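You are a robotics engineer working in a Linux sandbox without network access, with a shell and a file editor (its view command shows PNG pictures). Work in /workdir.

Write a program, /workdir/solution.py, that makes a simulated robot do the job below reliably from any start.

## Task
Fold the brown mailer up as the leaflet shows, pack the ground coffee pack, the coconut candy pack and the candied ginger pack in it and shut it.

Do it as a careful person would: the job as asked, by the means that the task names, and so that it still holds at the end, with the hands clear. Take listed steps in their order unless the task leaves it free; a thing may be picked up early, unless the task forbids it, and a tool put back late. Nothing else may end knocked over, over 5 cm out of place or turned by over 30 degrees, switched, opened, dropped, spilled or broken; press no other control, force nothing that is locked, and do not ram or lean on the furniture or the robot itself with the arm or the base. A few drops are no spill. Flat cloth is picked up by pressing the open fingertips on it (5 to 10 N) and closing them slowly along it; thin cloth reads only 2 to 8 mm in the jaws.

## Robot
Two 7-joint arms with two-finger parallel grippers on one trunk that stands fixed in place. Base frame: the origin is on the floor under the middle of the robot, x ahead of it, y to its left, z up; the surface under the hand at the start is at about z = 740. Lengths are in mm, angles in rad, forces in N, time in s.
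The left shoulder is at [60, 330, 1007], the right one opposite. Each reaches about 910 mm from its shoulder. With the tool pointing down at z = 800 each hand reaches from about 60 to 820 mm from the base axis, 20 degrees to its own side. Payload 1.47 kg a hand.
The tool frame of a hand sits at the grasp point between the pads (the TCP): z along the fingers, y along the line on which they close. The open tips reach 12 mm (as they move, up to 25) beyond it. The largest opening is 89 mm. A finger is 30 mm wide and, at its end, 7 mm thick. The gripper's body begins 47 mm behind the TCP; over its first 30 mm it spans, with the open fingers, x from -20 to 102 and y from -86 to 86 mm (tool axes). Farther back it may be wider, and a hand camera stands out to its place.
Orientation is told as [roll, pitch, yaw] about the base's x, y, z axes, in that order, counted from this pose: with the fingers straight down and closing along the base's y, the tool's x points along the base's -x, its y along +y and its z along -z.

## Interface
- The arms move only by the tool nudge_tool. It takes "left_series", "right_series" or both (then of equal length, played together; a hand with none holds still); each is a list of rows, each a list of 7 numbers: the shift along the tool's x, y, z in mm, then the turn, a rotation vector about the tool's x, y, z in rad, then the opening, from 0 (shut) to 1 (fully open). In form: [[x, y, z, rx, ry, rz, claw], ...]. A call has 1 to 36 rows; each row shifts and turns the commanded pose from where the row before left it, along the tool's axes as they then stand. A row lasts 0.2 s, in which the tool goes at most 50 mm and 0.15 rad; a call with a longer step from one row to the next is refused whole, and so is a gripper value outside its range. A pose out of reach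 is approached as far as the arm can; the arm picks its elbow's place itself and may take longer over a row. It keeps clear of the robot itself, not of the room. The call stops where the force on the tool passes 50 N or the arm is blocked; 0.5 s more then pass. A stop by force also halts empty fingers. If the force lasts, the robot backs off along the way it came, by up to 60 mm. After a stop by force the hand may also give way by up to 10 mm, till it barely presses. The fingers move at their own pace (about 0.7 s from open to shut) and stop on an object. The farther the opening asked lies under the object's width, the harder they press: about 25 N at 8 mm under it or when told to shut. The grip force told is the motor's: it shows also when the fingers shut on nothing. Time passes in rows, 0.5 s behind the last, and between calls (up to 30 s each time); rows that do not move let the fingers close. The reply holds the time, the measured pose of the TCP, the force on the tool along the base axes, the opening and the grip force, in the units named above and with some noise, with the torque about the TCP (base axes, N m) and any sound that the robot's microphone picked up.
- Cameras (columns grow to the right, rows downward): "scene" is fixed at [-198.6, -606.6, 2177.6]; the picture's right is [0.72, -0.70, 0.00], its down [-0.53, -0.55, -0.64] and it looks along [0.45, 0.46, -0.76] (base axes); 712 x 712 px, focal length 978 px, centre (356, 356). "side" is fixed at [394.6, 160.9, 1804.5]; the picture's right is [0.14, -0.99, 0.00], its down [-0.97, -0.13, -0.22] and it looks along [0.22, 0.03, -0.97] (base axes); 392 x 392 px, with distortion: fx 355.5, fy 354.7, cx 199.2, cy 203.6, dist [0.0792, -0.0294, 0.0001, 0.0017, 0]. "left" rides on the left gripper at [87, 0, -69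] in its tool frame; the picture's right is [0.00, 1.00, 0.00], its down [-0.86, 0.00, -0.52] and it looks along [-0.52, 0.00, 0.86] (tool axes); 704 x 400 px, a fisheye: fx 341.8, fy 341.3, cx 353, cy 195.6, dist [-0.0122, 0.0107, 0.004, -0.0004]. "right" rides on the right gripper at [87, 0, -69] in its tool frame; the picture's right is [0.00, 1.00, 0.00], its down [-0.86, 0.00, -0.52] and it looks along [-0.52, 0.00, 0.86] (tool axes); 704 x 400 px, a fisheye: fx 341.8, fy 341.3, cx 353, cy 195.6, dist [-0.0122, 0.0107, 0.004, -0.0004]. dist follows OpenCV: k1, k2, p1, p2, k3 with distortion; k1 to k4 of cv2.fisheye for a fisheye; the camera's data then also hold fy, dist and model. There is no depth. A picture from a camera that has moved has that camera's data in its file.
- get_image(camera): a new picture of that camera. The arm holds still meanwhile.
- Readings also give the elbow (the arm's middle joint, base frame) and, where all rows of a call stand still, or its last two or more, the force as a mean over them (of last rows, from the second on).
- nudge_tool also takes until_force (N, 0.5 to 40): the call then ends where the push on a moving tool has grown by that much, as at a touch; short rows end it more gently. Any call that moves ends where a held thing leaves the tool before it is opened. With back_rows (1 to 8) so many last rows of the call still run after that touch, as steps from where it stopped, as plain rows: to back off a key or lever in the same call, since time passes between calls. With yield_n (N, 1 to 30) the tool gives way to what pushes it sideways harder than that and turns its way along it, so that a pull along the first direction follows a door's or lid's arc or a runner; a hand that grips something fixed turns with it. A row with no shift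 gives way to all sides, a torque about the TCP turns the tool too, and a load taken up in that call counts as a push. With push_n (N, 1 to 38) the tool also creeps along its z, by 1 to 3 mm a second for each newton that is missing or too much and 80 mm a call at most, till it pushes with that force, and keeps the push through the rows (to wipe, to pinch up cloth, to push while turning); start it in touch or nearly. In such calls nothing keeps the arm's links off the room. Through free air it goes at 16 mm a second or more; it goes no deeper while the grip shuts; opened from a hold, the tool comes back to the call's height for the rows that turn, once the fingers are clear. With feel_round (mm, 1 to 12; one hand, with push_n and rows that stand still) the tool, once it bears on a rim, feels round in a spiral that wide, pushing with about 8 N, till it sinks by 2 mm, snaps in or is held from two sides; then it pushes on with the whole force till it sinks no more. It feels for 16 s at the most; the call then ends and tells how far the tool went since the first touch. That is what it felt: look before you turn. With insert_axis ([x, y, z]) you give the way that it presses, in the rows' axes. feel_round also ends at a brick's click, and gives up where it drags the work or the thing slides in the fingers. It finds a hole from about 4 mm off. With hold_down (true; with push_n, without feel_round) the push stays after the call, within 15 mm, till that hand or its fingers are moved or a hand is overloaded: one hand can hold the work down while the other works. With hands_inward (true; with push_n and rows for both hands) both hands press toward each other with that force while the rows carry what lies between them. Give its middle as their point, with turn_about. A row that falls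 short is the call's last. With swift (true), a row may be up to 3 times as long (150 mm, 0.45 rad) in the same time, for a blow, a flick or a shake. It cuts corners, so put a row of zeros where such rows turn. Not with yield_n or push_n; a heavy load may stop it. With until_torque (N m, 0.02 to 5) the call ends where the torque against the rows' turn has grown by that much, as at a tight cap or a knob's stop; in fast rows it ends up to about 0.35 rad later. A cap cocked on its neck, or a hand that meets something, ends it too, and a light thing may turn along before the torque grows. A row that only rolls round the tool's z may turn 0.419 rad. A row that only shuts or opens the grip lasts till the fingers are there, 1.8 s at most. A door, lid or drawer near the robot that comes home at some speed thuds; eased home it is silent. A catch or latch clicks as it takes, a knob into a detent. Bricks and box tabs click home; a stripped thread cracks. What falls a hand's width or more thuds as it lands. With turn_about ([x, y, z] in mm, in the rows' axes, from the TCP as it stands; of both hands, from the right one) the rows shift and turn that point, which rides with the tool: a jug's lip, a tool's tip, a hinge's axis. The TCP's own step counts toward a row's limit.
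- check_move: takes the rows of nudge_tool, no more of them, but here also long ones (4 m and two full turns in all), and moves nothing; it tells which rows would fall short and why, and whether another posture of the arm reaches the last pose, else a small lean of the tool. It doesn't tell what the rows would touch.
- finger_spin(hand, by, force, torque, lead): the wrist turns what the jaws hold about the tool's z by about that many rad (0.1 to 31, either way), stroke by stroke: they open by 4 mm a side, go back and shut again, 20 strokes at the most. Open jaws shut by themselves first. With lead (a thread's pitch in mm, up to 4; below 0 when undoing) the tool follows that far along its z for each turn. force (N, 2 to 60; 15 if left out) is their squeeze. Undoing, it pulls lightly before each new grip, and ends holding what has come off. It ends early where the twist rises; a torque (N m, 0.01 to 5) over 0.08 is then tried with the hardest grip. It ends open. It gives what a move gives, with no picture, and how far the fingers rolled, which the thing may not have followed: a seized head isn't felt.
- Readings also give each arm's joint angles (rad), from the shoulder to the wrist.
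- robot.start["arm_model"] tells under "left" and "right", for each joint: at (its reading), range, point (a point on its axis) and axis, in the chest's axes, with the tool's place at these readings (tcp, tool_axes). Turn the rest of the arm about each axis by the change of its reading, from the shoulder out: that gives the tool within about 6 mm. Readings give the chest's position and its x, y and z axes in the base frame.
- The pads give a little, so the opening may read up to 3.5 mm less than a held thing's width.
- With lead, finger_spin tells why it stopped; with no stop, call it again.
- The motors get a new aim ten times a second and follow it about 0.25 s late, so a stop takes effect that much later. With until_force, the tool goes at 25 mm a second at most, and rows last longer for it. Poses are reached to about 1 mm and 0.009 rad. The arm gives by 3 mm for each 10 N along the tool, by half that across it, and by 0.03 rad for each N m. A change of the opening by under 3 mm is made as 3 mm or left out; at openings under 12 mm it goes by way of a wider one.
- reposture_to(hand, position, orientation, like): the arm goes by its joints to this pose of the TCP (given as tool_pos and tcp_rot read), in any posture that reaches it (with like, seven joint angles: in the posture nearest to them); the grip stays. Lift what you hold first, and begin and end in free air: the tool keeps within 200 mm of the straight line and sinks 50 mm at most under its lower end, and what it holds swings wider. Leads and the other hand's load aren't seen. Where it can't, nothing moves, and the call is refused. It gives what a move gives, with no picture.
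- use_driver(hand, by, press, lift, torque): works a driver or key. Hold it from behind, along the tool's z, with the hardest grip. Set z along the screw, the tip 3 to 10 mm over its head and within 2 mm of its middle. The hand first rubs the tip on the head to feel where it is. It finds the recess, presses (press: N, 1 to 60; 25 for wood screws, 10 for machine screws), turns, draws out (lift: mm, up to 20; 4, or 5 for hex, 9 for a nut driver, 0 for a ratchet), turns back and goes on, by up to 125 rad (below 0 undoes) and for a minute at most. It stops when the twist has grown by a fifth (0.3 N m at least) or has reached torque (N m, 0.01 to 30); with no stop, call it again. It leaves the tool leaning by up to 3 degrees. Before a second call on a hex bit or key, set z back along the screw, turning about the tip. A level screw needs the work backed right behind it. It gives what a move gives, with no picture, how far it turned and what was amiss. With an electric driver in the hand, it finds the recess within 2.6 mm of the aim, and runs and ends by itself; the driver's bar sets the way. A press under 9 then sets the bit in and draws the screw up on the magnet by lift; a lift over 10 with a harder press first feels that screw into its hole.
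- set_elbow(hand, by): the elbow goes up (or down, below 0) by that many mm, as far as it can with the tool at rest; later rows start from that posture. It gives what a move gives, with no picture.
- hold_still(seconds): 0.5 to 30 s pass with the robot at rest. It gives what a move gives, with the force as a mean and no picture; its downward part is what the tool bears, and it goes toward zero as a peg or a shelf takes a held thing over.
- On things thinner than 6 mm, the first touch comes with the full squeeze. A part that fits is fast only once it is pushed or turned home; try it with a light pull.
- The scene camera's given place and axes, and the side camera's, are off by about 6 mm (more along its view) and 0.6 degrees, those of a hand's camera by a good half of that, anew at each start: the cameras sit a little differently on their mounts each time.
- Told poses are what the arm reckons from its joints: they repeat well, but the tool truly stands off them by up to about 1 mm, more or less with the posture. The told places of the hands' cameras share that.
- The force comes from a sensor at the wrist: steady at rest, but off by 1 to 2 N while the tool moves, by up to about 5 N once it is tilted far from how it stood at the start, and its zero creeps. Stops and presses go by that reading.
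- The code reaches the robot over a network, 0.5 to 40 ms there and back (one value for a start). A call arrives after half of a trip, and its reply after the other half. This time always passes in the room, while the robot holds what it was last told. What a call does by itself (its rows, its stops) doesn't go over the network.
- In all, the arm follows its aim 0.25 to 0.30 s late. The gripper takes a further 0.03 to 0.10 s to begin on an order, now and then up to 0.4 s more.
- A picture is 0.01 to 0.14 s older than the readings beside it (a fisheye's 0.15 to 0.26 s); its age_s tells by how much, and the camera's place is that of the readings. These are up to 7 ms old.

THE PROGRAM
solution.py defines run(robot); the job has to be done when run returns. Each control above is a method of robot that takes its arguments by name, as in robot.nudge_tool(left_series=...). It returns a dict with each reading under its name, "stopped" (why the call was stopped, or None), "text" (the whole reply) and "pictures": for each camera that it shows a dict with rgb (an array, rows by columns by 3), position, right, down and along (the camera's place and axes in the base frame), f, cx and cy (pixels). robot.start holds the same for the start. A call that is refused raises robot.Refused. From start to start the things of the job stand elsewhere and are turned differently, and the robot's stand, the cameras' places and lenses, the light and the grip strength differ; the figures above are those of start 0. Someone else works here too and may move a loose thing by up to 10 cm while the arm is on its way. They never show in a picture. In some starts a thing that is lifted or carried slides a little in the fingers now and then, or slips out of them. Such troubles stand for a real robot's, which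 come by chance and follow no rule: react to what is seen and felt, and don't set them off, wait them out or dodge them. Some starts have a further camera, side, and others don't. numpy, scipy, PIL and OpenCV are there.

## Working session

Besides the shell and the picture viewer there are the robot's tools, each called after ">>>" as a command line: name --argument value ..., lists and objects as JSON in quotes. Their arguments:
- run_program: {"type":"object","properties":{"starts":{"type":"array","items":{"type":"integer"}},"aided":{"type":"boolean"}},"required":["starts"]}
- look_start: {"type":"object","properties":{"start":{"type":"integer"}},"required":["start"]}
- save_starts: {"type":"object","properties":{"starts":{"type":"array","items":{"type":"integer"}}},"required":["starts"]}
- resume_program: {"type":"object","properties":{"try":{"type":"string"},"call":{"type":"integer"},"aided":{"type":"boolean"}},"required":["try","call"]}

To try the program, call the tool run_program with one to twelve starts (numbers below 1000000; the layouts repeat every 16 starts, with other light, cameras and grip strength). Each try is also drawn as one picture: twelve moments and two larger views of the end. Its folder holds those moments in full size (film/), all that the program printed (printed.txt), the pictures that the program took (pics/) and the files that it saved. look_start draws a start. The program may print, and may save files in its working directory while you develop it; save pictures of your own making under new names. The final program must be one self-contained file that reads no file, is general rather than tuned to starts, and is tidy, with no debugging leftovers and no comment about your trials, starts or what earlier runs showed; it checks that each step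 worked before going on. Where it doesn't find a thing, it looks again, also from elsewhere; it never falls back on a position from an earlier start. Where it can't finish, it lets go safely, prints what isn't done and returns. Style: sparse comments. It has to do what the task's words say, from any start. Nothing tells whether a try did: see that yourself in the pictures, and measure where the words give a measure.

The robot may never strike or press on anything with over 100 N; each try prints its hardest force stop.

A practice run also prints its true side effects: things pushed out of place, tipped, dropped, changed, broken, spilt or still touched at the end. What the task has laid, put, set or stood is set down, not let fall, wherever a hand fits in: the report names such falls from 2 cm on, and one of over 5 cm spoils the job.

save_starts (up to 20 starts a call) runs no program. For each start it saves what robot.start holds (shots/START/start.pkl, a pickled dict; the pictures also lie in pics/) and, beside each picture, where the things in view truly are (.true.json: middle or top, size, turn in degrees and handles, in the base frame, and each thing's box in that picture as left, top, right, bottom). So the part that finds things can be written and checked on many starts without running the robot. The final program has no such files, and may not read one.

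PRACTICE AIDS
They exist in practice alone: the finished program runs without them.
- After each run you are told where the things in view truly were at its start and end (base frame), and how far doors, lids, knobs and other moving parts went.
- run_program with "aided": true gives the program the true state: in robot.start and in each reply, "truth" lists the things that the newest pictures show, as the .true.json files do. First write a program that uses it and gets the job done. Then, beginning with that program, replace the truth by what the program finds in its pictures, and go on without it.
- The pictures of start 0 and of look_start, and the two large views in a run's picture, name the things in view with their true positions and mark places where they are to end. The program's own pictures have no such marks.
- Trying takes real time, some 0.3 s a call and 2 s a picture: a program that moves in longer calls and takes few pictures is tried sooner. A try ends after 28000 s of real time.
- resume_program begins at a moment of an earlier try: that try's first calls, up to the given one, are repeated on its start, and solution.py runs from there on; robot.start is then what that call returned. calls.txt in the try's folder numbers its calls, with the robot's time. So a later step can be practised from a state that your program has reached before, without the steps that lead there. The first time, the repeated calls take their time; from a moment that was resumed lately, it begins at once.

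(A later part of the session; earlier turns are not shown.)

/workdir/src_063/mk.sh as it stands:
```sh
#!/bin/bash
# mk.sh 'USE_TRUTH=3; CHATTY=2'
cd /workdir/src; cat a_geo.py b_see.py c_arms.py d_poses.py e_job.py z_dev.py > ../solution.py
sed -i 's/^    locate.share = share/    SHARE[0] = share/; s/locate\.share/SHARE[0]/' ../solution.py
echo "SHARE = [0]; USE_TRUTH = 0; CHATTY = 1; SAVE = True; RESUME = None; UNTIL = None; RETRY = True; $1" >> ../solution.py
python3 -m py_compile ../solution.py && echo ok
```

```bash
cd /workdir && cat src/d_poses.py | sed -n 1,80p && cat src/c_arms.py && src/mk.sh "USE_TRUTH=0; CHATTY=1" && sed -n 90,104p runs/064_start1008/calls.txt
```

```text
# ---------------------------------------------------------------- poses at the mailer (s: -1 on its left, 1 on its right)

def leaning(side=0, front=0, camera=-Y):
    """Tool axes with the hand leaning out to the right and to the front by these angles."""
    return frame(vec(-np.tan(np.radians(side)), np.tan(np.radians(front)), -1), camera)


def between(at, knots, *tables):
    return [np.interp(at, knots, table) for table in tables]


def home(hand):
    return vec(390, -340 * SIDE[hand], 1020), yawed(hand, 45), None


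def stroke(box, shift, turn, edge):
    """The hands' ways in a drag of the blank part of the way, and where it should end. It lags them a little."""
    sites = mirrored([(103, -50), (160, 0)] + [(103, 50), (95, 105), (80, 198)] * int(box.angles['back'] < 10))
    shift, turn = shift * min(1, 100 / max(np.linalg.norm(shift), 1)), np.clip(turn, -50, 50)

    def gone(part):
        turned = box.moved(0, 0, part * turn)
        return turned.moved(*(box.at(55 * Y) + part * shift - turned.at(55 * Y))[:2], 0)

    def way(hand, site, track):
        lean = np.interp(max(b.at(site)[0] for b in track), (450, 750), (0, 28))
        R = rot(Y, -lean) @ rot(X, 6 * SIDE[hand]) @ yawed(hand, 25)
        return [b.touch(site, Z, b.axes.T @ R) for b in track]

    for part in (1, 0.7, 0.4):
        track, options = [gone(k) for k in np.linspace(0, part / 0.85, 5)], []
        for pair in itertools.permutations(sites, 2):
            ways = {hand: way(hand, vec(*site, 3), track) for hand, site in zip(SIDE, pair)}
            left, right = (np.array([pose[0] for pose in ways[hand]]) for hand in SIDE)
            apart, near = min(left[:, 1] - right[:, 1]), min(*left[:, 0], *right[:, 0]) - edge
            if apart > 180 and near > 25 and all(reaches(hand, pose) for hand in SIDE for pose in ways[hand]):
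                options.append((min(apart, 230) + min(near, 60), ways))
        if options:
            return max(options, key=lambda option: option[0])[1], gone(part)
    raise Trouble('the blank lies out of reach')


def pack_grips(pack, leans=(12,), widths=(44,)):
    """Grips on a pack: hand, pose with the jaws open, width between them, and how awkward it is."""
    for hand, lean, width, turn in itertools.product(SIDE, leans, widths, (0, 180)):
        across = pack.moved(0, 0, turn + 90 * (width > 44))
        pose = *across.tips(max(10, 3 + 15 * abs(sin(lean))) * Z, leaning(0, lean), width)[:2], min(width + 30, JAWS)
        yaw, far = swing_and_yaw(hand, pose[1])[1], stretch(hand, pose)
        if reaches(hand, pose) and reaches(hand, backed(pose, 110)) and pack.origin[1] * SIDE[hand] < 60:
            yield hand, pose, width, abs(yaw) / 20 + abs(lean) / 3 + max(far, 560) / 5 + width / 2


def on_pack(pack):
    """The nearer hand, its pose with the shut fingers on the pack's top, and the direction in which it reaches."""
    hand = 'left' if pack.origin[1] > 0 else 'right'
    outward = unit((pack.origin - shoulder(hand)) * vec(1, 1, 0))
    ahead = pack.axes.T @ outward
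    poses = [pack.touch(22 * Z - 5 * ahead, Z, frame(sin(lean) * ahead - cos(lean) * Z, Z)) for lean in (20, 40, 60)]
    return hand, min(poses, key=lambda pose: max(stretch(hand, pose), 580)), outward


def front_lean(box):
    """How far a hand may lean towards the robot's trunk."""
    return np.interp(box.origin[0], (330, 400), (22, 30))


def flank(box, point):
    """The shut fingers from the front, with their upper flank at this point."""
    R = leaning(0, front_lean(box))
    return box.tips(point - 15 * R[:, 0] * np.sign(R[2, 0]) + 9 / sin(front_lean(box)) * R[:, 2], R)


def under_front(box, angle):
    """Lifting the front wall and the base together, about the back crease."""
    return flank(box, vec(35, 52 - 157 * cos(angle) - 1.5 * sin(angle), 157 * sin(angle)))


def round_front(box, angle):


# ---------------------------------------------------------------- moving

STAY = None, None, None
ELBOW_UP = 0, 0, 0, 115, 0, 69, -120
ELBOW_OUT = -85, 20, 95, 108, -20, 75, -105  # keeps the wrist off its stop when the hand leans far to its own side


def swing_and_yaw(hand, R):
    """Splits an orientation into a tilt and a yaw, counted the way that this wrist turns far."""
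    axis = np.cross(-Z, R[:, 2])
    size = np.linalg.norm(axis)
    swing = axis / max(size, 1e-9) * np.arctan2(size, -R[2, 2])
    M = Rotation.from_rotvec(-swing).as_matrix() @ R @ DOWN
    return swing, (45 - SIDE[hand] * np.degrees(np.arctan2(M[1, 0], M[0, 0]))) % 360 - 45


def yawed(hand, yaw):
    return rot(Z, -SIDE[hand] * yaw) @ DOWN


def blend(hand, Ra, Rb, t):
    (sa, ya), (sb, yb) = swing_and_yaw(hand, Ra), swing_and_yaw(hand, Rb)
    return Rotation.from_rotvec(sa + (sb - sa) * t).as_matrix() @ yawed(hand, ya + (yb - ya) * t)


def shoulder(hand):
    return vec(60, -330 * SIDE[hand], 1007)


def stretch(hand, pose):
    """Distance from the shoulder to the wrist; the arm gives out at about 640."""
    fingers = pose[1][:, 2]
    wrist = pose[0] - 247 * fingers - shoulder(hand)
    along = wrist @ fingers
    return np.hypot(np.linalg.norm(wrist - along * fingers) - 76, along)


def bearing(hand, point):
    """How far inward of straight ahead a point lies, seen from the shoulder."""
    x, y, _ = point - shoulder(hand)
    return np.degrees(np.arctan2(SIDE[hand] * y, x))


def reaches(hand, pose):
    return stretch(hand, pose) < 615 and 15 < swing_and_yaw(hand, pose[1])[1] + bearing(hand, pose[0]) < 340


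def shifted(pose, by):
    return pose[0] + by, *pose[1:]


def raised(pose, by):
    return shifted(pose, by * Z)


def backed(pose, by):
    return shifted(pose, -by * pose[1][:, 2])


def swung(pose, point, axis, angle):
    turn = rot(axis, angle)
    return point + turn @ (pose[0] - point), turn @ pose[1], pose[2]


def along_with(pose, thing, goal):
    """The pose as it goes along when the thing is moved to the goal."""
    turn = goal.axes @ thing.axes.T
    return goal.origin + turn @ (pose[0] - thing.origin), turn @ pose[1], pose[2]


class Arms:
    """Moves the hands through poses: place, axes and opening, in the base frame."""

    def __init__(self, robot):
        self.robot, self.last, self.clicks, self.holding = robot, {}, 0, set()
        self.note(robot.start)
        self.aim = {hand: (*self.pose(hand), min(self.gap(hand), JAWS)) for hand in SIDE}

    def note(self, reply):
        self.last = {**self.last, **reply}
        self.clicks += 'click' in reply.get('text', '').partition('heard:')[2].partition('\n')[0]
        return reply

    def pose(self, hand):
        return vec(*self.last[hand + '_tool_pos']), Rotation.from_euler('xyz', self.last[hand + '_tcp_rot']).as_matrix() @ DOWN

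    def gap(self, hand):
        return self.last[hand + '_gripper_width']

    def grips(self, hand):
        """Whether something keeps the jaws from shutting as far as they were told."""
        return self.gap(hand) > self.aim[hand][2] + 1.2

    def force(self, hand):
        return vec(*self.last[hand + '_wrist_force'])

    def picture(self, camera):
        return self.note(self.robot.get_image(camera=camera))['pictures'][camera]

    def _steps(self, ways, step, turn):
        """Cuts the hands' ways into equally many short steps."""
        poses = {hand: [self.aim[hand]] for hand in ways}
        for i in range(max(map(len, ways.values()))):
            legs, n = {}, 1
            for hand, way in ways.items():
                a = poses[hand][-1]
                b = [old if new is None else new for old, new in zip(a, way[min(i, len(way) - 1)])]
                turns = [blend(hand, a[1], b[1], t) for t in np.linspace(0, 1, 5)]
                angle = 4 * max(Rotation.from_matrix(p.T @ q).magnitude() for p, q in zip(turns, turns[1:]))
                n = max(n, np.linalg.norm(b[0] - a[0]) / step, angle / turn)
                legs[hand] = a, b
            n = int(np.ceil(n - 1e-6))
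            for hand, (a, b) in legs.items():
                poses[hand] += [(a[0] + (b[0] - a[0]) * k / n, blend(hand, a[1], b[1], k / n), b[2]) for k in range(1, n + 1)]
        return {hand: way[1:] for hand, way in poses.items()}

    def _rows(self, hand, poses):
        return [[*map(float, a[1].T @ (b[0] - a[0])), *map(float, Rotation.from_matrix(a[1].T @ b[1]).as_rotvec()),
                 float(np.clip(b[2] / JAWS, 0, 1))] for a, b in zip([self.aim[hand]] + poses, poses)]

    def move(self, ways, step=40, turn=0.13, wait=0, **options):
        """Runs each hand through its poses, in which None keeps a part, and then waits that many seconds.
        Returns whether the touch that was asked for ended it."""
        poses = {hand: way + way[-1:] * round(5 * wait) for hand, way in self._steps(ways, step, turn).items()}
        done, total, again = 0, max(map(len, poses.values())), 4
        while done < total:
            series = {hand + '_series': self._rows(hand, way[done:done + 36]) for hand, way in poses.items()}
            try:
                reply = self.note(self.robot.nudge_tool(**series, **options))
            except self.robot.Refused as refusal:
                raise Trouble(refusal)
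            why = reply['stopped'] or next((line for line in reply['text'].split('\n') if 'out of reach' in line), None)
            if not why:
                done = min(done + 36, total)
                self.aim.update({hand: way[done - 1] for hand, way in poses.items()})
                continue
            found = re.search(r'row (\d+)', why)
            row = min(done + int(found.group(1)) - 1, total - 1) if found else done
            holders = {hand: [self.aim[hand]] for hand in self.holding - poses.keys()}
            for hand in SIDE:
                force, gap = self.force(hand), (poses[hand][row] if hand in poses else self.aim[hand])[2]
                give = force * vec(0.15, 0.15, 0.3) * (np.linalg.norm(force) > 2)
                self.aim[hand] = shifted((*self.pose(hand), gap), -give)
            if 'as was asked' in why:
                return True
            if 'held thing' not in why or not again:
                raise Trouble(why)
            if holders:
                self.move(holders)
            done, again = max(row - 1, 0), again - 1
        for hand in poses.keys() - self.holding:
            if np.linalg.norm(self.force(hand)) < 1:
                (p, R, gap), (seen, axes) = self.aim[hand], self.pose(hand)
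                self.aim[hand] = p + 0.6 * (seen - p), blend(hand, R, axes, 0.5), gap
        return False

    def go(self, hand, *poses, **how):
        return self.move({hand: list(poses)}, **how)

    def twisted(self, hand):
        """Whether the joints that turn about their links have drifted far from the elbow-up posture."""
        turn, yaw = bearing(hand, self.pose(hand)[0]), swing_and_yaw(hand, self.pose(hand)[1])[1]
        return max(abs(np.degrees(self.last[hand + '_joint angles'][::2]) - (turn, 0, 0, turn + yaw - 180))) > 55

    def posture(self, hand, joints):
        """Takes up the posture nearest to these joint angles, at a place well clear of the work."""
        place = vec(540, -340 * SIDE[hand], 1010)
        with suppress(Trouble):
            self.go(hand, (place, yawed(hand, 60), None))
        with suppress(self.robot.Refused):
            self.note(self.robot.reposture_to(hand=hand, position=place.tolist(), like=np.radians(joints).tolist(),
                                              orientation=[0, 0, -SIDE[hand] * np.pi / 3]))
            self.aim[hand] = *self.pose(hand), self.aim[hand][2]

    def feel(self, hand, *poses):
        """Goes slowly, and no farther if it meets something."""
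        if self.go(hand, *poses, step=10, until_force=7):
            raise Trouble('something is in the way')

    def jaws(self, hand, gap):
        self.go(hand, (None, None, gap), wait=0.6)

    def bear(self, hand, push, most, zero=0):
        """Sinks the hand, by that many mm at most, till it pushes straight down with this force."""
        self.holding.add(hand)
        start = self.pose(hand)[0]
        outward = unit((start - shoulder(hand)) * vec(1, 1, 0))
        for _ in range(16):
            p, force = self.aim[hand][0], self.force(hand) - zero
            down = min(0.3 * (push - force[2]), 5, most - start[2] + self.pose(hand)[0][2])
            if abs(down) < 0.04 * push:
                break
            self.go(hand, (p - down * (Z + 0.28 * outward) + 0.1 * force * vec(1, 1, 0), None, None), step=2.5, wait=0.2)
        return (self.force(hand) - zero)[2] > 0.7 * push

    def press(self, hand, pose, push):
        """Sets the fingertips down at this pose and presses straight down."""
        self.feel(hand, raised(pose, 4))
        zero = self.force(hand)
        self.go(hand, pose)
        if not self.bear(hand, push, 8, zero):
            raise Trouble('nothing bears under the fingers')

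    def lift(self, hand, by=40):
        """Ends a press and raises the hand."""
        p = self.pose(hand)[0]
        self.go(hand, (p + Z, None, None), step=4)
        self.holding.discard(hand)
        self.go(hand, (p + by * Z, None, None))

    def release(self, hand, gap=30, by=60):
        """Ends a grip and draws the hand back."""
        self.go(hand, (*self.pose(hand), None), step=3)
        self.jaws(hand, gap)
        self.holding.discard(hand)
        self.go(hand, backed(self.aim[hand], by), step=20)

    def back_off(self):
        """Lets go and draws the hands up, first the one that was working."""
        for hand in sorted(SIDE, key=self.holding.__contains__):
            with suppress(Trouble):
                self.release(hand, min(self.gap(hand) + 22, JAWS) if self.grips(hand) else None)
            self.holding.discard(hand)
            with suppress(Trouble):
                self.go(hand, raised(self.aim[hand], max(0, 980 - self.aim[hand][0][2])), step=20)
ok
90 108.2 s get_image
91 109.0 s nudge_tool
92 110.4 s nudge_tool
93 111.5 s nudge_tool
94 112.3 s nudge_tool
95 113.0 s nudge_tool
96 114.4 s nudge_tool
97 115.5 s nudge_tool
98 116.3 s nudge_tool
```

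>>> resume_program --try "064_start1008" --call 98 --aided true

```text
start 1008: the program ran to its end; ended at 1261 s after 659 calls; force stops 0; side effects: none; picture: runs/065_start1008/film.png
truly, at the start (base frame, mm): brown mailer middle [550.0, 61.0, 741.0], turned -67.0 degrees; ground coffee pack middle [597.0, 452.0, 751.0], turned 20.0 degrees; brown mailer inside top [553.0, 63.0, 743.0], turned -67.0 degrees; coconut candy pack middle [620.0, -225.0, 751.0], turned -167.0 degrees; candied ginger pack middle [812.0, -37.0, 751.0], turned 159.0 degrees; brown mailer left inner wall middle [476.0, 235.0, 741.0], turned to 0.0 degrees (shut 90.0, open 0.0); brown mailer left wall top middle [487.0, 208.0, 741.0], turned to -0.0 degrees (shut 90.0, open 0.0); brown mailer left front ear middle [431.0, 143.0, 741.0], turned to -0.0 degrees (shut 90.0, open 0.0); brown mailer left outer wall middle [499.0, 181.0, 741.0], turned to -0.0 degrees (shut 90.0, open 0.0); brown mailer right front ear middle [527.0, -81.0, 741.0], turned to -0.0 degrees (shut 90.0, open 0.0); brown mailer left back ear middle [572.0, 203.0, 741.0], turned to 0.0 degrees (shut 90.0, open 0.0); brown mailer front wall middle [478.0, 31.0, 741.0], turned to 0.0 degrees (shut 90.0, open 0.0); brown mailer right wall top middle [612.0, -86.0, 741.0], turned to 0.0 degrees (shut 90.0, open 0.0); brown mailer right inner wall middle [624.0, -113.0, 741.0], turned to 0.0 degrees (shut 90.0, open 0.0); brown mailer right outer wall middle [601.0, -59.0, 741.0], turned to -0.0 degrees (shut 90.0, open 0.0); brown mailer left lid wing middle [649.0, 224.0, 741.0], turned to 0.0 degrees (shut 90.0, open 0.0)
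truly, at the end (base frame, mm): brown mailer middle [533.0, -6.0, 741.0], turned -90.0 degrees; ground coffee pack middle [537.0, 49.0, 754.0], turned -90.0 degrees; brown mailer inside top [537.0, -6.0, 743.0], turned -90.0 degrees; coconut candy pack middle [538.0, -62.0, 754.0], turned -90.0 degrees; candied ginger pack middle [536.0, -7.0, 754.0], turned -90.0 degrees; brown mailer right wall top middle [532.0, -106.0, 794.0], turned to 93.2 degrees (shut 90.0, open 0.0); brown mailer left wall top middle [534.0, 94.0, 794.0], turned to 91.4 degrees (shut 90.0, open 0.0); brown mailer right front ear middle [502.0, -106.0, 767.0], turned to 89.4 degrees (shut 90.0, open 0.0); brown mailer left front ear middle [504.0, 94.0, 767.0], turned to 89.4 degrees (shut 90.0, open 0.0); brown mailer right lid wing middle [533.0, -98.0, 773.0], turned to 88.8 degrees (shut 90.0, open 0.0); brown mailer right outer wall middle [532.0, -110.0, 768.0], turned to 89.5 degrees (shut 90.0, open 0.0); brown mailer left lid wing middle [534.0, 84.0, 773.0], turned to 95.0 degrees (shut 90.0, open 0.0); brown mailer left outer wall middle [534.0, 98.0, 768.0], turned to 89.5 degrees (shut 90.0, open 0.0); brown mailer right inner wall middle [532.0, -102.0, 768.0], turned to 86.0 degrees (shut 90.0, open 0.0); brown mailer left inner wall middle [534.0, 90.0, 769.0], turned to 87.8 degrees (shut 90.0, open 0.0); brown mailer right back ear middle [561.0, -106.0, 766.0], turned to 89.4 degrees (shut 90.0, open 0.0)
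truly, parts that move: brown mailer left inner wall turns from 90 (shut) to 0 (open) degrees: 0 at the start, 0 to 110.9 on the way, 87.8 at the end; brown mailer left wall top turns from 90 (shut) to 0 (open) degrees: -0 at the start, -0.2 to 99.1 on the way, 91.4 at the end; brown mailer left front ear turns from 90 (shut) to 0 (open) degrees: -0 at the start, -8.2 to 160.3 on the way, 89.4 at the end; brown mailer left outer wall turns from 90 (shut) to 0 (open) degrees: -0 at the start, -0 to 90.5 on the way, 89.5 at the end; brown mailer right front ear turns from 90 (shut) to 0 (open) degrees: -0 at the start, -8.2 to 158.5 on the way, 89.4 at the end; brown mailer left back ear turns from 90 (shut) to 0 (open) degrees: 0 at the start, -7.8 to 152.2 on the way, 89.4 at the end; brown mailer front wall turns from 90 (shut) to 0 (open) degrees: 0 at the start, 0 to 138.6 on the way, 89.1 at the end; brown mailer right wall top turns from 90 (shut) to 0 (open) degrees: 0 at the start, 0 to 98.7 on the way, 93.2 at the end
The mailer is packed and shut.
```

```bash
cd /workdir && cut -c1-200 runs/065_start1008/printed.txt | head -60; cat dev/sh.py; cat src/z_dev.py | sed -n 1,176p
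```

```text
The mailer is packed and shut.
import sys,re
f,a,b=sys.argv[1:4]; on=False
for l in open(f'/workdir/runs/{f}/log.txt'):
    if '=====' in l and on and re.search(b,l): break
    if '=====' in l and re.search(a,l): on=True
    if not on or 'hardest press' in l and 'click' not in l: continue
    if len(sys.argv)>4 and not re.search(sys.argv[4],l): continue
    l=re.sub(r' (l|r)(f|b)e=(8[89]|9[01])\b','',l.rstrip()); l=re.sub(r'share (\S+) \[.*?\] \S+',r's\1',l)
    l=re.sub(r'(-?\d+)\.\d*',lambda m:str(round(float(m.group(0)))) if not l[m.start()-1]=='s' else m.group(0),l); l=re.sub(r'\s+',' ',l).replace('[ ','[').replace(' ]',']').replace('-0 ','0 ')
    print(l[:210])


# ================================================================ development aids
import pickle, sys, traceback, time
np.set_printoptions(precision=1, suppress=True, linewidth=200)
NAMES = {'coffee pack': 'ground coffee pack', 'coconut pack': 'coconut candy pack', 'ginger pack': 'candied ginger pack', 'mailer': 'brown mailer'}
TRUTH, CALLS, JOB, LOOKS = {}, [-1], [], [0]
_note, _move, _locate = Arms.note, Arms.move, locate


def short(n):
    return n.replace('brown mailer ', '').replace(' wall', '').replace('lid wing', 'wing').replace(' flap', '')


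def log(*a):
    with open('log.txt', 'a') as f: print(f'[{CALLS[0]}]', *a, file=f)


def noted(self, reply):
    CALLS[0] += 1
    tr = reply.get('truth') or []
    if isinstance(tr, dict): tr = tr['things']
    for t in tr: TRUTH[short(t['name'])] = t | {'call': CALLS[0]}
    if 'text' in reply and CALLS[0] > 0:
        ex = [l for l in reply['text'].split('\n') if not l.startswith(('t:', 'left_', 'right_', 'chest', 'stopped')) and 'allow a turn' not in l and 'picture' not in l and 'stops so far' not in l and l.strip() not in ('', 'taken')]
        if ex: log('  note:', [e[:150] for e in ex])
        if reply.get('stopped'): log('  stop:', reply['stopped'][:90])
    return _note(self, reply)


class Recorder:
    def __init__(self, robot):
        self._robot = robot

    def __getattr__(self, name):
        f = getattr(self._robot, name)
        if name not in ('nudge_tool', 'reposture_to', 'set_elbow'): return f

        def call(**k):
            try:
                r = f(**k)
            except self._robot.Refused as e:
                log('REFUSED', name, str(e)[:200])
                raise
            if name == 'reposture_to': log('  reposture', k['hand'], np.degrees(r[k['hand'] + '_joint angles']).round(), 't', r['t'])
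            who = [f'{x.name}:{x.lineno}' for x in traceback.extract_stack() if x.name not in ('moved', 'go', 'move', 'call', 'managed', 'watched', 'manage', 'run')][-2:]
            with open('moves.pkl', 'ab') as out: pickle.dump((CALLS[0] + 1, name, k, {n: v for n, v in r.items() if n.startswith(('left_', 'right_', 'stopped', 'text')) or n == 't'}, who, JOB[1:]), out)
            return r
        return call


def true_thing(name, since=4):
    t = TRUTH.get(NAMES[name])
    if not t: return None
    thing = Thing(name, *t['centre'][:2], t['yaw'])
    if name == 'mailer':
        thing = thing.folded({n: TRUTH[n]['now'] for n in MAILER if n in TRUTH and 'now' in TRUTH[n]})
        pts = [(vec(0, 0), t['centre'][:2])] + [(vec(*p), TRUTH[n]['pivot'][:2]) for n, p in (('front', (0, -51.5)), ('back', (0, 51.5)), ('left outer', (-103, 0)), ('right outer', (103, 0)))
               if n in TRUTH and TRUTH[n]['call'] >= t['call'] - 3]
        if len(pts) > 2 and t['tilt'] < 2:
            A = [r for p, _ in pts for r in ([1, 0, *(rot(Z, t['yaw'] + 90)[:1, :2] @ p)], [0, 1, *(rot(Z, t['yaw'] + 90)[1:2, :2] @ p)])] + [[0, 0, 57.3]]
            b = [c for p, q in pts for c in vec(*q) - thing.at(vec(*p, 0))[:2]] + [0]
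            d = np.linalg.lstsq(np.array(A), np.array(b), rcond=None)[0]
            thing = thing.moved(d[0], d[1], np.degrees(d[2]))
    return thing


def angles_text(angles, names=None):
    return ' '.join(f"{''.join(w[0] for w in n.split())}={v:.0f}" for n, v in angles.items() if abs(v) > 2.5 and (names is None or n in names))


def spied(thing, views, loose=(), *a, **k):
    t0 = time.time()
    found = _locate(thing, views, loose, *a, **k)
    share, true = fit(found, views, ())[1] if found else 0, true_thing(thing.name)
    LOOKS[0] += 1
    pack = lambda t: t and (t.name, *t.origin[:2], t.yaw, t.angles)
    if SAVE:
        small = [(v.hand, {**v.picture, 'rgb': cv2.imencode('.png', v.picture['rgb'])[1]}) for v in views]
        pickle.dump(dict(views=small, tones=JOB[0].tones, mounts=dict(JOB[0].mounts), prior=pack(thing), loose=dict(loose), true=pack(true), args=(a, k), step=JOB[1]), open(f'look{LOOKS[0]:03d}.pkl', 'wb'))
    text = f'look{LOOKS[0]} {thing.name} x{len(views)} share {share:.2f} '
    if found:
        text += f'{found.origin[:2]} {found.yaw:.1f} {angles_text(found.angles)}'
    if true:
        fresh = [n for n in MAILER if n in TRUTH and TRUTH[n]['call'] > CALLS[0] - 4]
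        turn = found and wrap(2 * (found.yaw - true.yaw)) / 2
        text += (f' ERR {found.origin[:2] - true.origin[:2]} {turn:.1f}' if found else ' NONE') + f" TRUE {angles_text(true.angles, fresh)} tilt {TRUTH[NAMES[thing.name]]['tilt']}"
        if USE_TRUTH == 'all' or USE_TRUTH and (not found or found.moved(0, 0, true.yaw - found.yaw + turn).off(true) > (USE_TRUTH if thing.name == 'mailer' else 15)):
            text += ' USED TRUTH'
            found = true.folded({n: thing.angles[n] for n in true.angles if n not in fresh})
    log(text)
    return found


def moved(self, ways, step=40, turn=0.13, wait=0, **options):
    out = _move(self, ways, step, turn, wait, **options)
    who = [f for f in traceback.extract_stack() if f.name not in ('moved', 'go', 'feel')][-1]
    if JOB and step <= 15 and who.name not in ('bear', 'lift', 'release') and CHATTY:
        box = JOB[0].box
        text = ' '.join(f"{h[0]}:{box.axes.T @ (self.pose(h)[0] + self.pose(h)[1][:, 2] * reach(self.gap(h)) - box.origin)} F{box.axes.T @ self.force(h)} w{self.gap(h)}" for h in SIDE if h in ways or h in self.holding)
        if CHATTY > 1 and TRUTH and 'until_force' not in options:
            for c in ('scene', *ways): self.picture(c)
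            m = TRUTH['brown mailer']
            text += f" | {m['centre']} {m['yaw']} {m['tilt']} " + angles_text(true_thing('mailer').angles, [n for n in MAILER if n in TRUTH and TRUTH[n]['call'] > CALLS[0] - 2])
        log(f"{who.name}:{who.lineno} t={self.last['t']:.0f}", text)
    return out


Arms.note, Arms.move, locate = noted, moved, spied


def remember(job, name):
    pack = lambda t: t and (t.name, *t.origin[:2], t.yaw, t.angles)
    state = dict(tones=job.tones, mounts=job.mounts, box=pack(job.box), edge=job.edge, packs={n: pack(p) for n, p in job.packs.items()}, step=name, aim=job.arms.aim, calls=CALLS[0])
    pickle.dump(state, open(f'state{CALLS[0]:04d}.pkl', 'wb'))


_manage, _steps, _calibrate, _coloured = Job.manage, Job.steps, Job.calibrate, coloured


_bend = bend


def bend(thing, name, views):
    out = _bend(thing, name, views)
    t = TRUTH.get(name, {})
    log(f"  bend {name} {out:.0f} want {thing.angles[name]:.0f} true {t.get('now')} age {CALLS[0] - t.get('call', 0)}")
    return out


def snapshot(job):
    for c in ('scene', 'left', 'right'): job.arms.picture(c)
    if TRUTH:
        box = true_thing('mailer')
        log('  truth', box.origin[:2], f'{box.yaw:.1f}', angles_text(box.angles), [(n[:3], *np.int32(box.axes.T @ (vec(*TRUTH[NAMES[n]]['centre']) - box.origin)).tolist(), round(wrap(2 * (TRUTH[NAMES[n]]['yaw'] - box.yaw)) / 2)) for n in PACKS if NAMES[n] in TRUTH])


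def managed(job, name, step, *details):
    JOB[:] = job, name
    remember(job, name)
    log(f"===== {name} t={job.arms.last['t']:.0f} edge {job.edge} clicks {job.arms.clicks}")
    if name == UNTIL: return False

    def watched(*details):
        try:
            step(*details)
        except Trouble as trouble:
            log('TROUBLE', trouble, [f'{f.name}:{f.lineno}' for f in traceback.extract_tb(sys.exc_info()[2])][1:5])
            snapshot(job)
            if not RETRY: raise SystemExit
            raise
        if step.__name__ == 'calibrate': log('mounts', job.mounts)
        if step.__name__ == 'pack': log('colour', [round(coloured(job.packs[details[0]], [v]), 2) for v in job.seen])
        if TRUTH and step.__name__ in ('pack', 'shut', 'roll_side', 'crease_tuck'): snapshot(job)

    return _manage(job, name, watched, *details)


def resumed(job):
    steps = _steps(job)
    if not RESUME: return steps
    state = pickle.load(open(RESUME, 'rb'))
    job.tones, job.mounts, job.edge = state['tones'], state['mounts'], state['edge']
    job.box, job.packs = Thing(*state['box']), {n: Thing(*p) for n, p in state['packs'].items()}
    CALLS[0] += state['calls']
    return steps[[s[0] for s in steps].index(state['step']):]


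Job.manage, Job.steps, _run = managed, resumed, run


def run(robot):
    try:
        _run(Recorder(robot))
    except SystemExit:
        pass
```

View /workdir/runs/065_start1008/film.png

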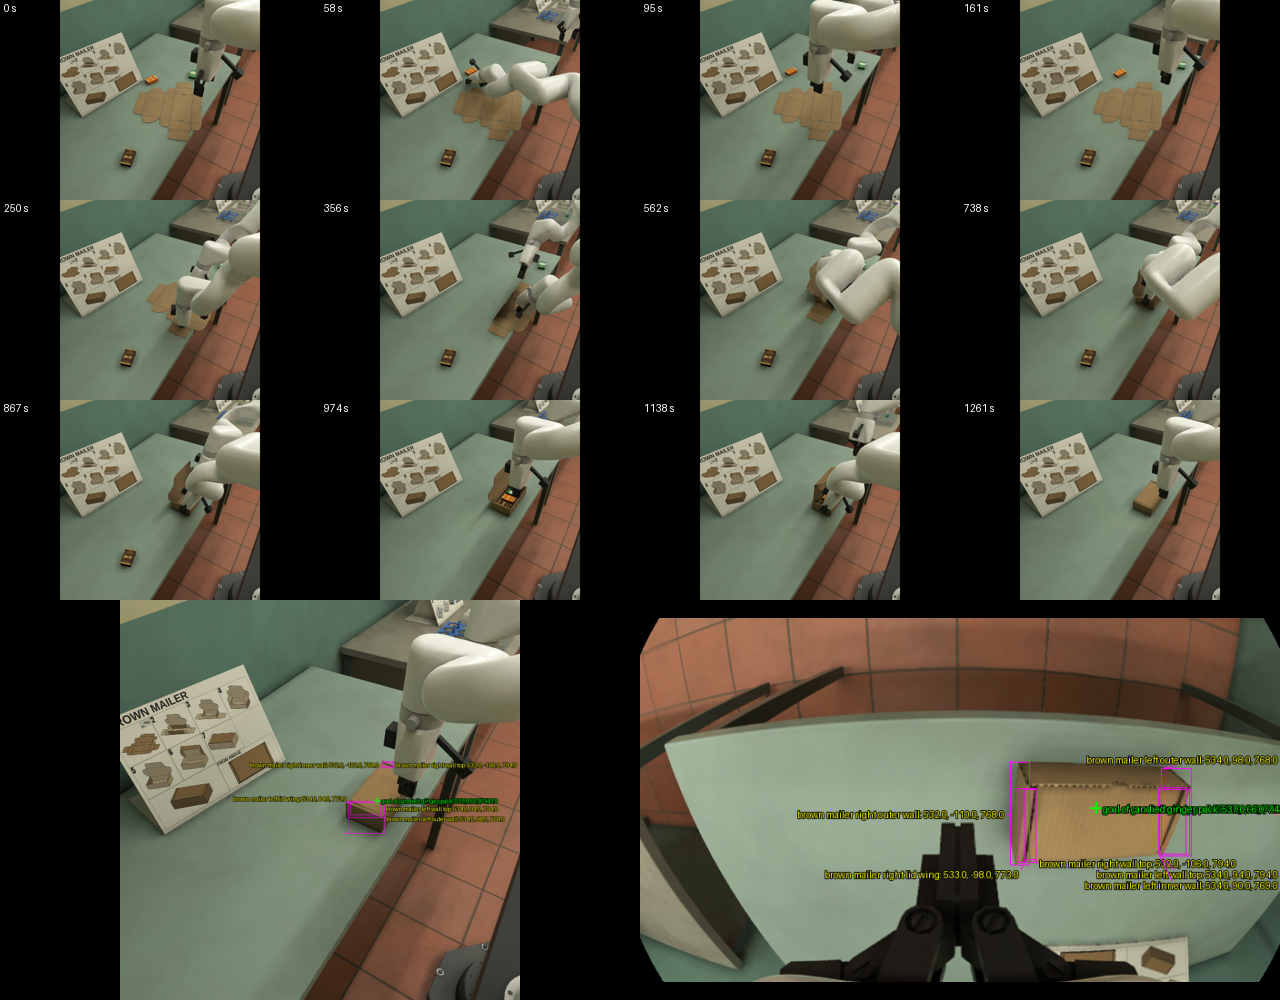

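```bash
cd /workdir && python3 dev/sh.py 065_start1008 "find the things" "bring the blank"; grep -c . runs/065_start1008/log.txt; grep -n "TROUBLE\|REFUSED" runs/065_start1008/log.txt
```

```text
[2] ===== find the things t=116 edge None clicks 0
[6] look1 mailer x2 s0.60 ERR [0 1] 0 TRUE tilt 0
[14] look2 mailer x4 s0.47 ERR [-2 -1] 0 TRUE tilt 0
[14] look3 coffee pack x4 s0.99 ERR [1 2] 0 TRUE tilt 0
[14] look4 coconut pack x4 s0.95 ERR [0 -2] 1 TRUE tilt 0
[14] look5 ginger pack x4 s0.98 ERR [2 -3] 0 TRUE tilt 0
[14] ===== set the coffee pack aside t=127 edge 431 clicks 0
[14] ===== set the coconut pack aside t=127 edge 431 clicks 0
[14] ===== set the ginger pack aside t=127 edge 431 clicks 0
[16] press:540 t=138 r:[281 220 39] F[1 0 0] w0
[26] rake:859 t=148 r:[272 161 35] F[1 3 6] w0
[31] reposture right [51 1 -52 109 1 70 -122] t 164
[39] look6 ginger pack x4 s0.98 ERR [0 -2] 0 TRUE tilt 0
[43] look7 ginger pack x1 s0.78 ERR [-3 -4] 0 TRUE tilt 0
[45] take:884 t=180 r:[269 157 16] F[0 0 -1] w89
[49] stop: stopped in row 8 (right hand): the force on the tool changed by as much as was asked; the
[49] set_down:896 t=189 r:[460 -141 12] F[0 0 0] w70
237
115:[361] REFUSED reposture_to it found no way there; nothing moved
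```

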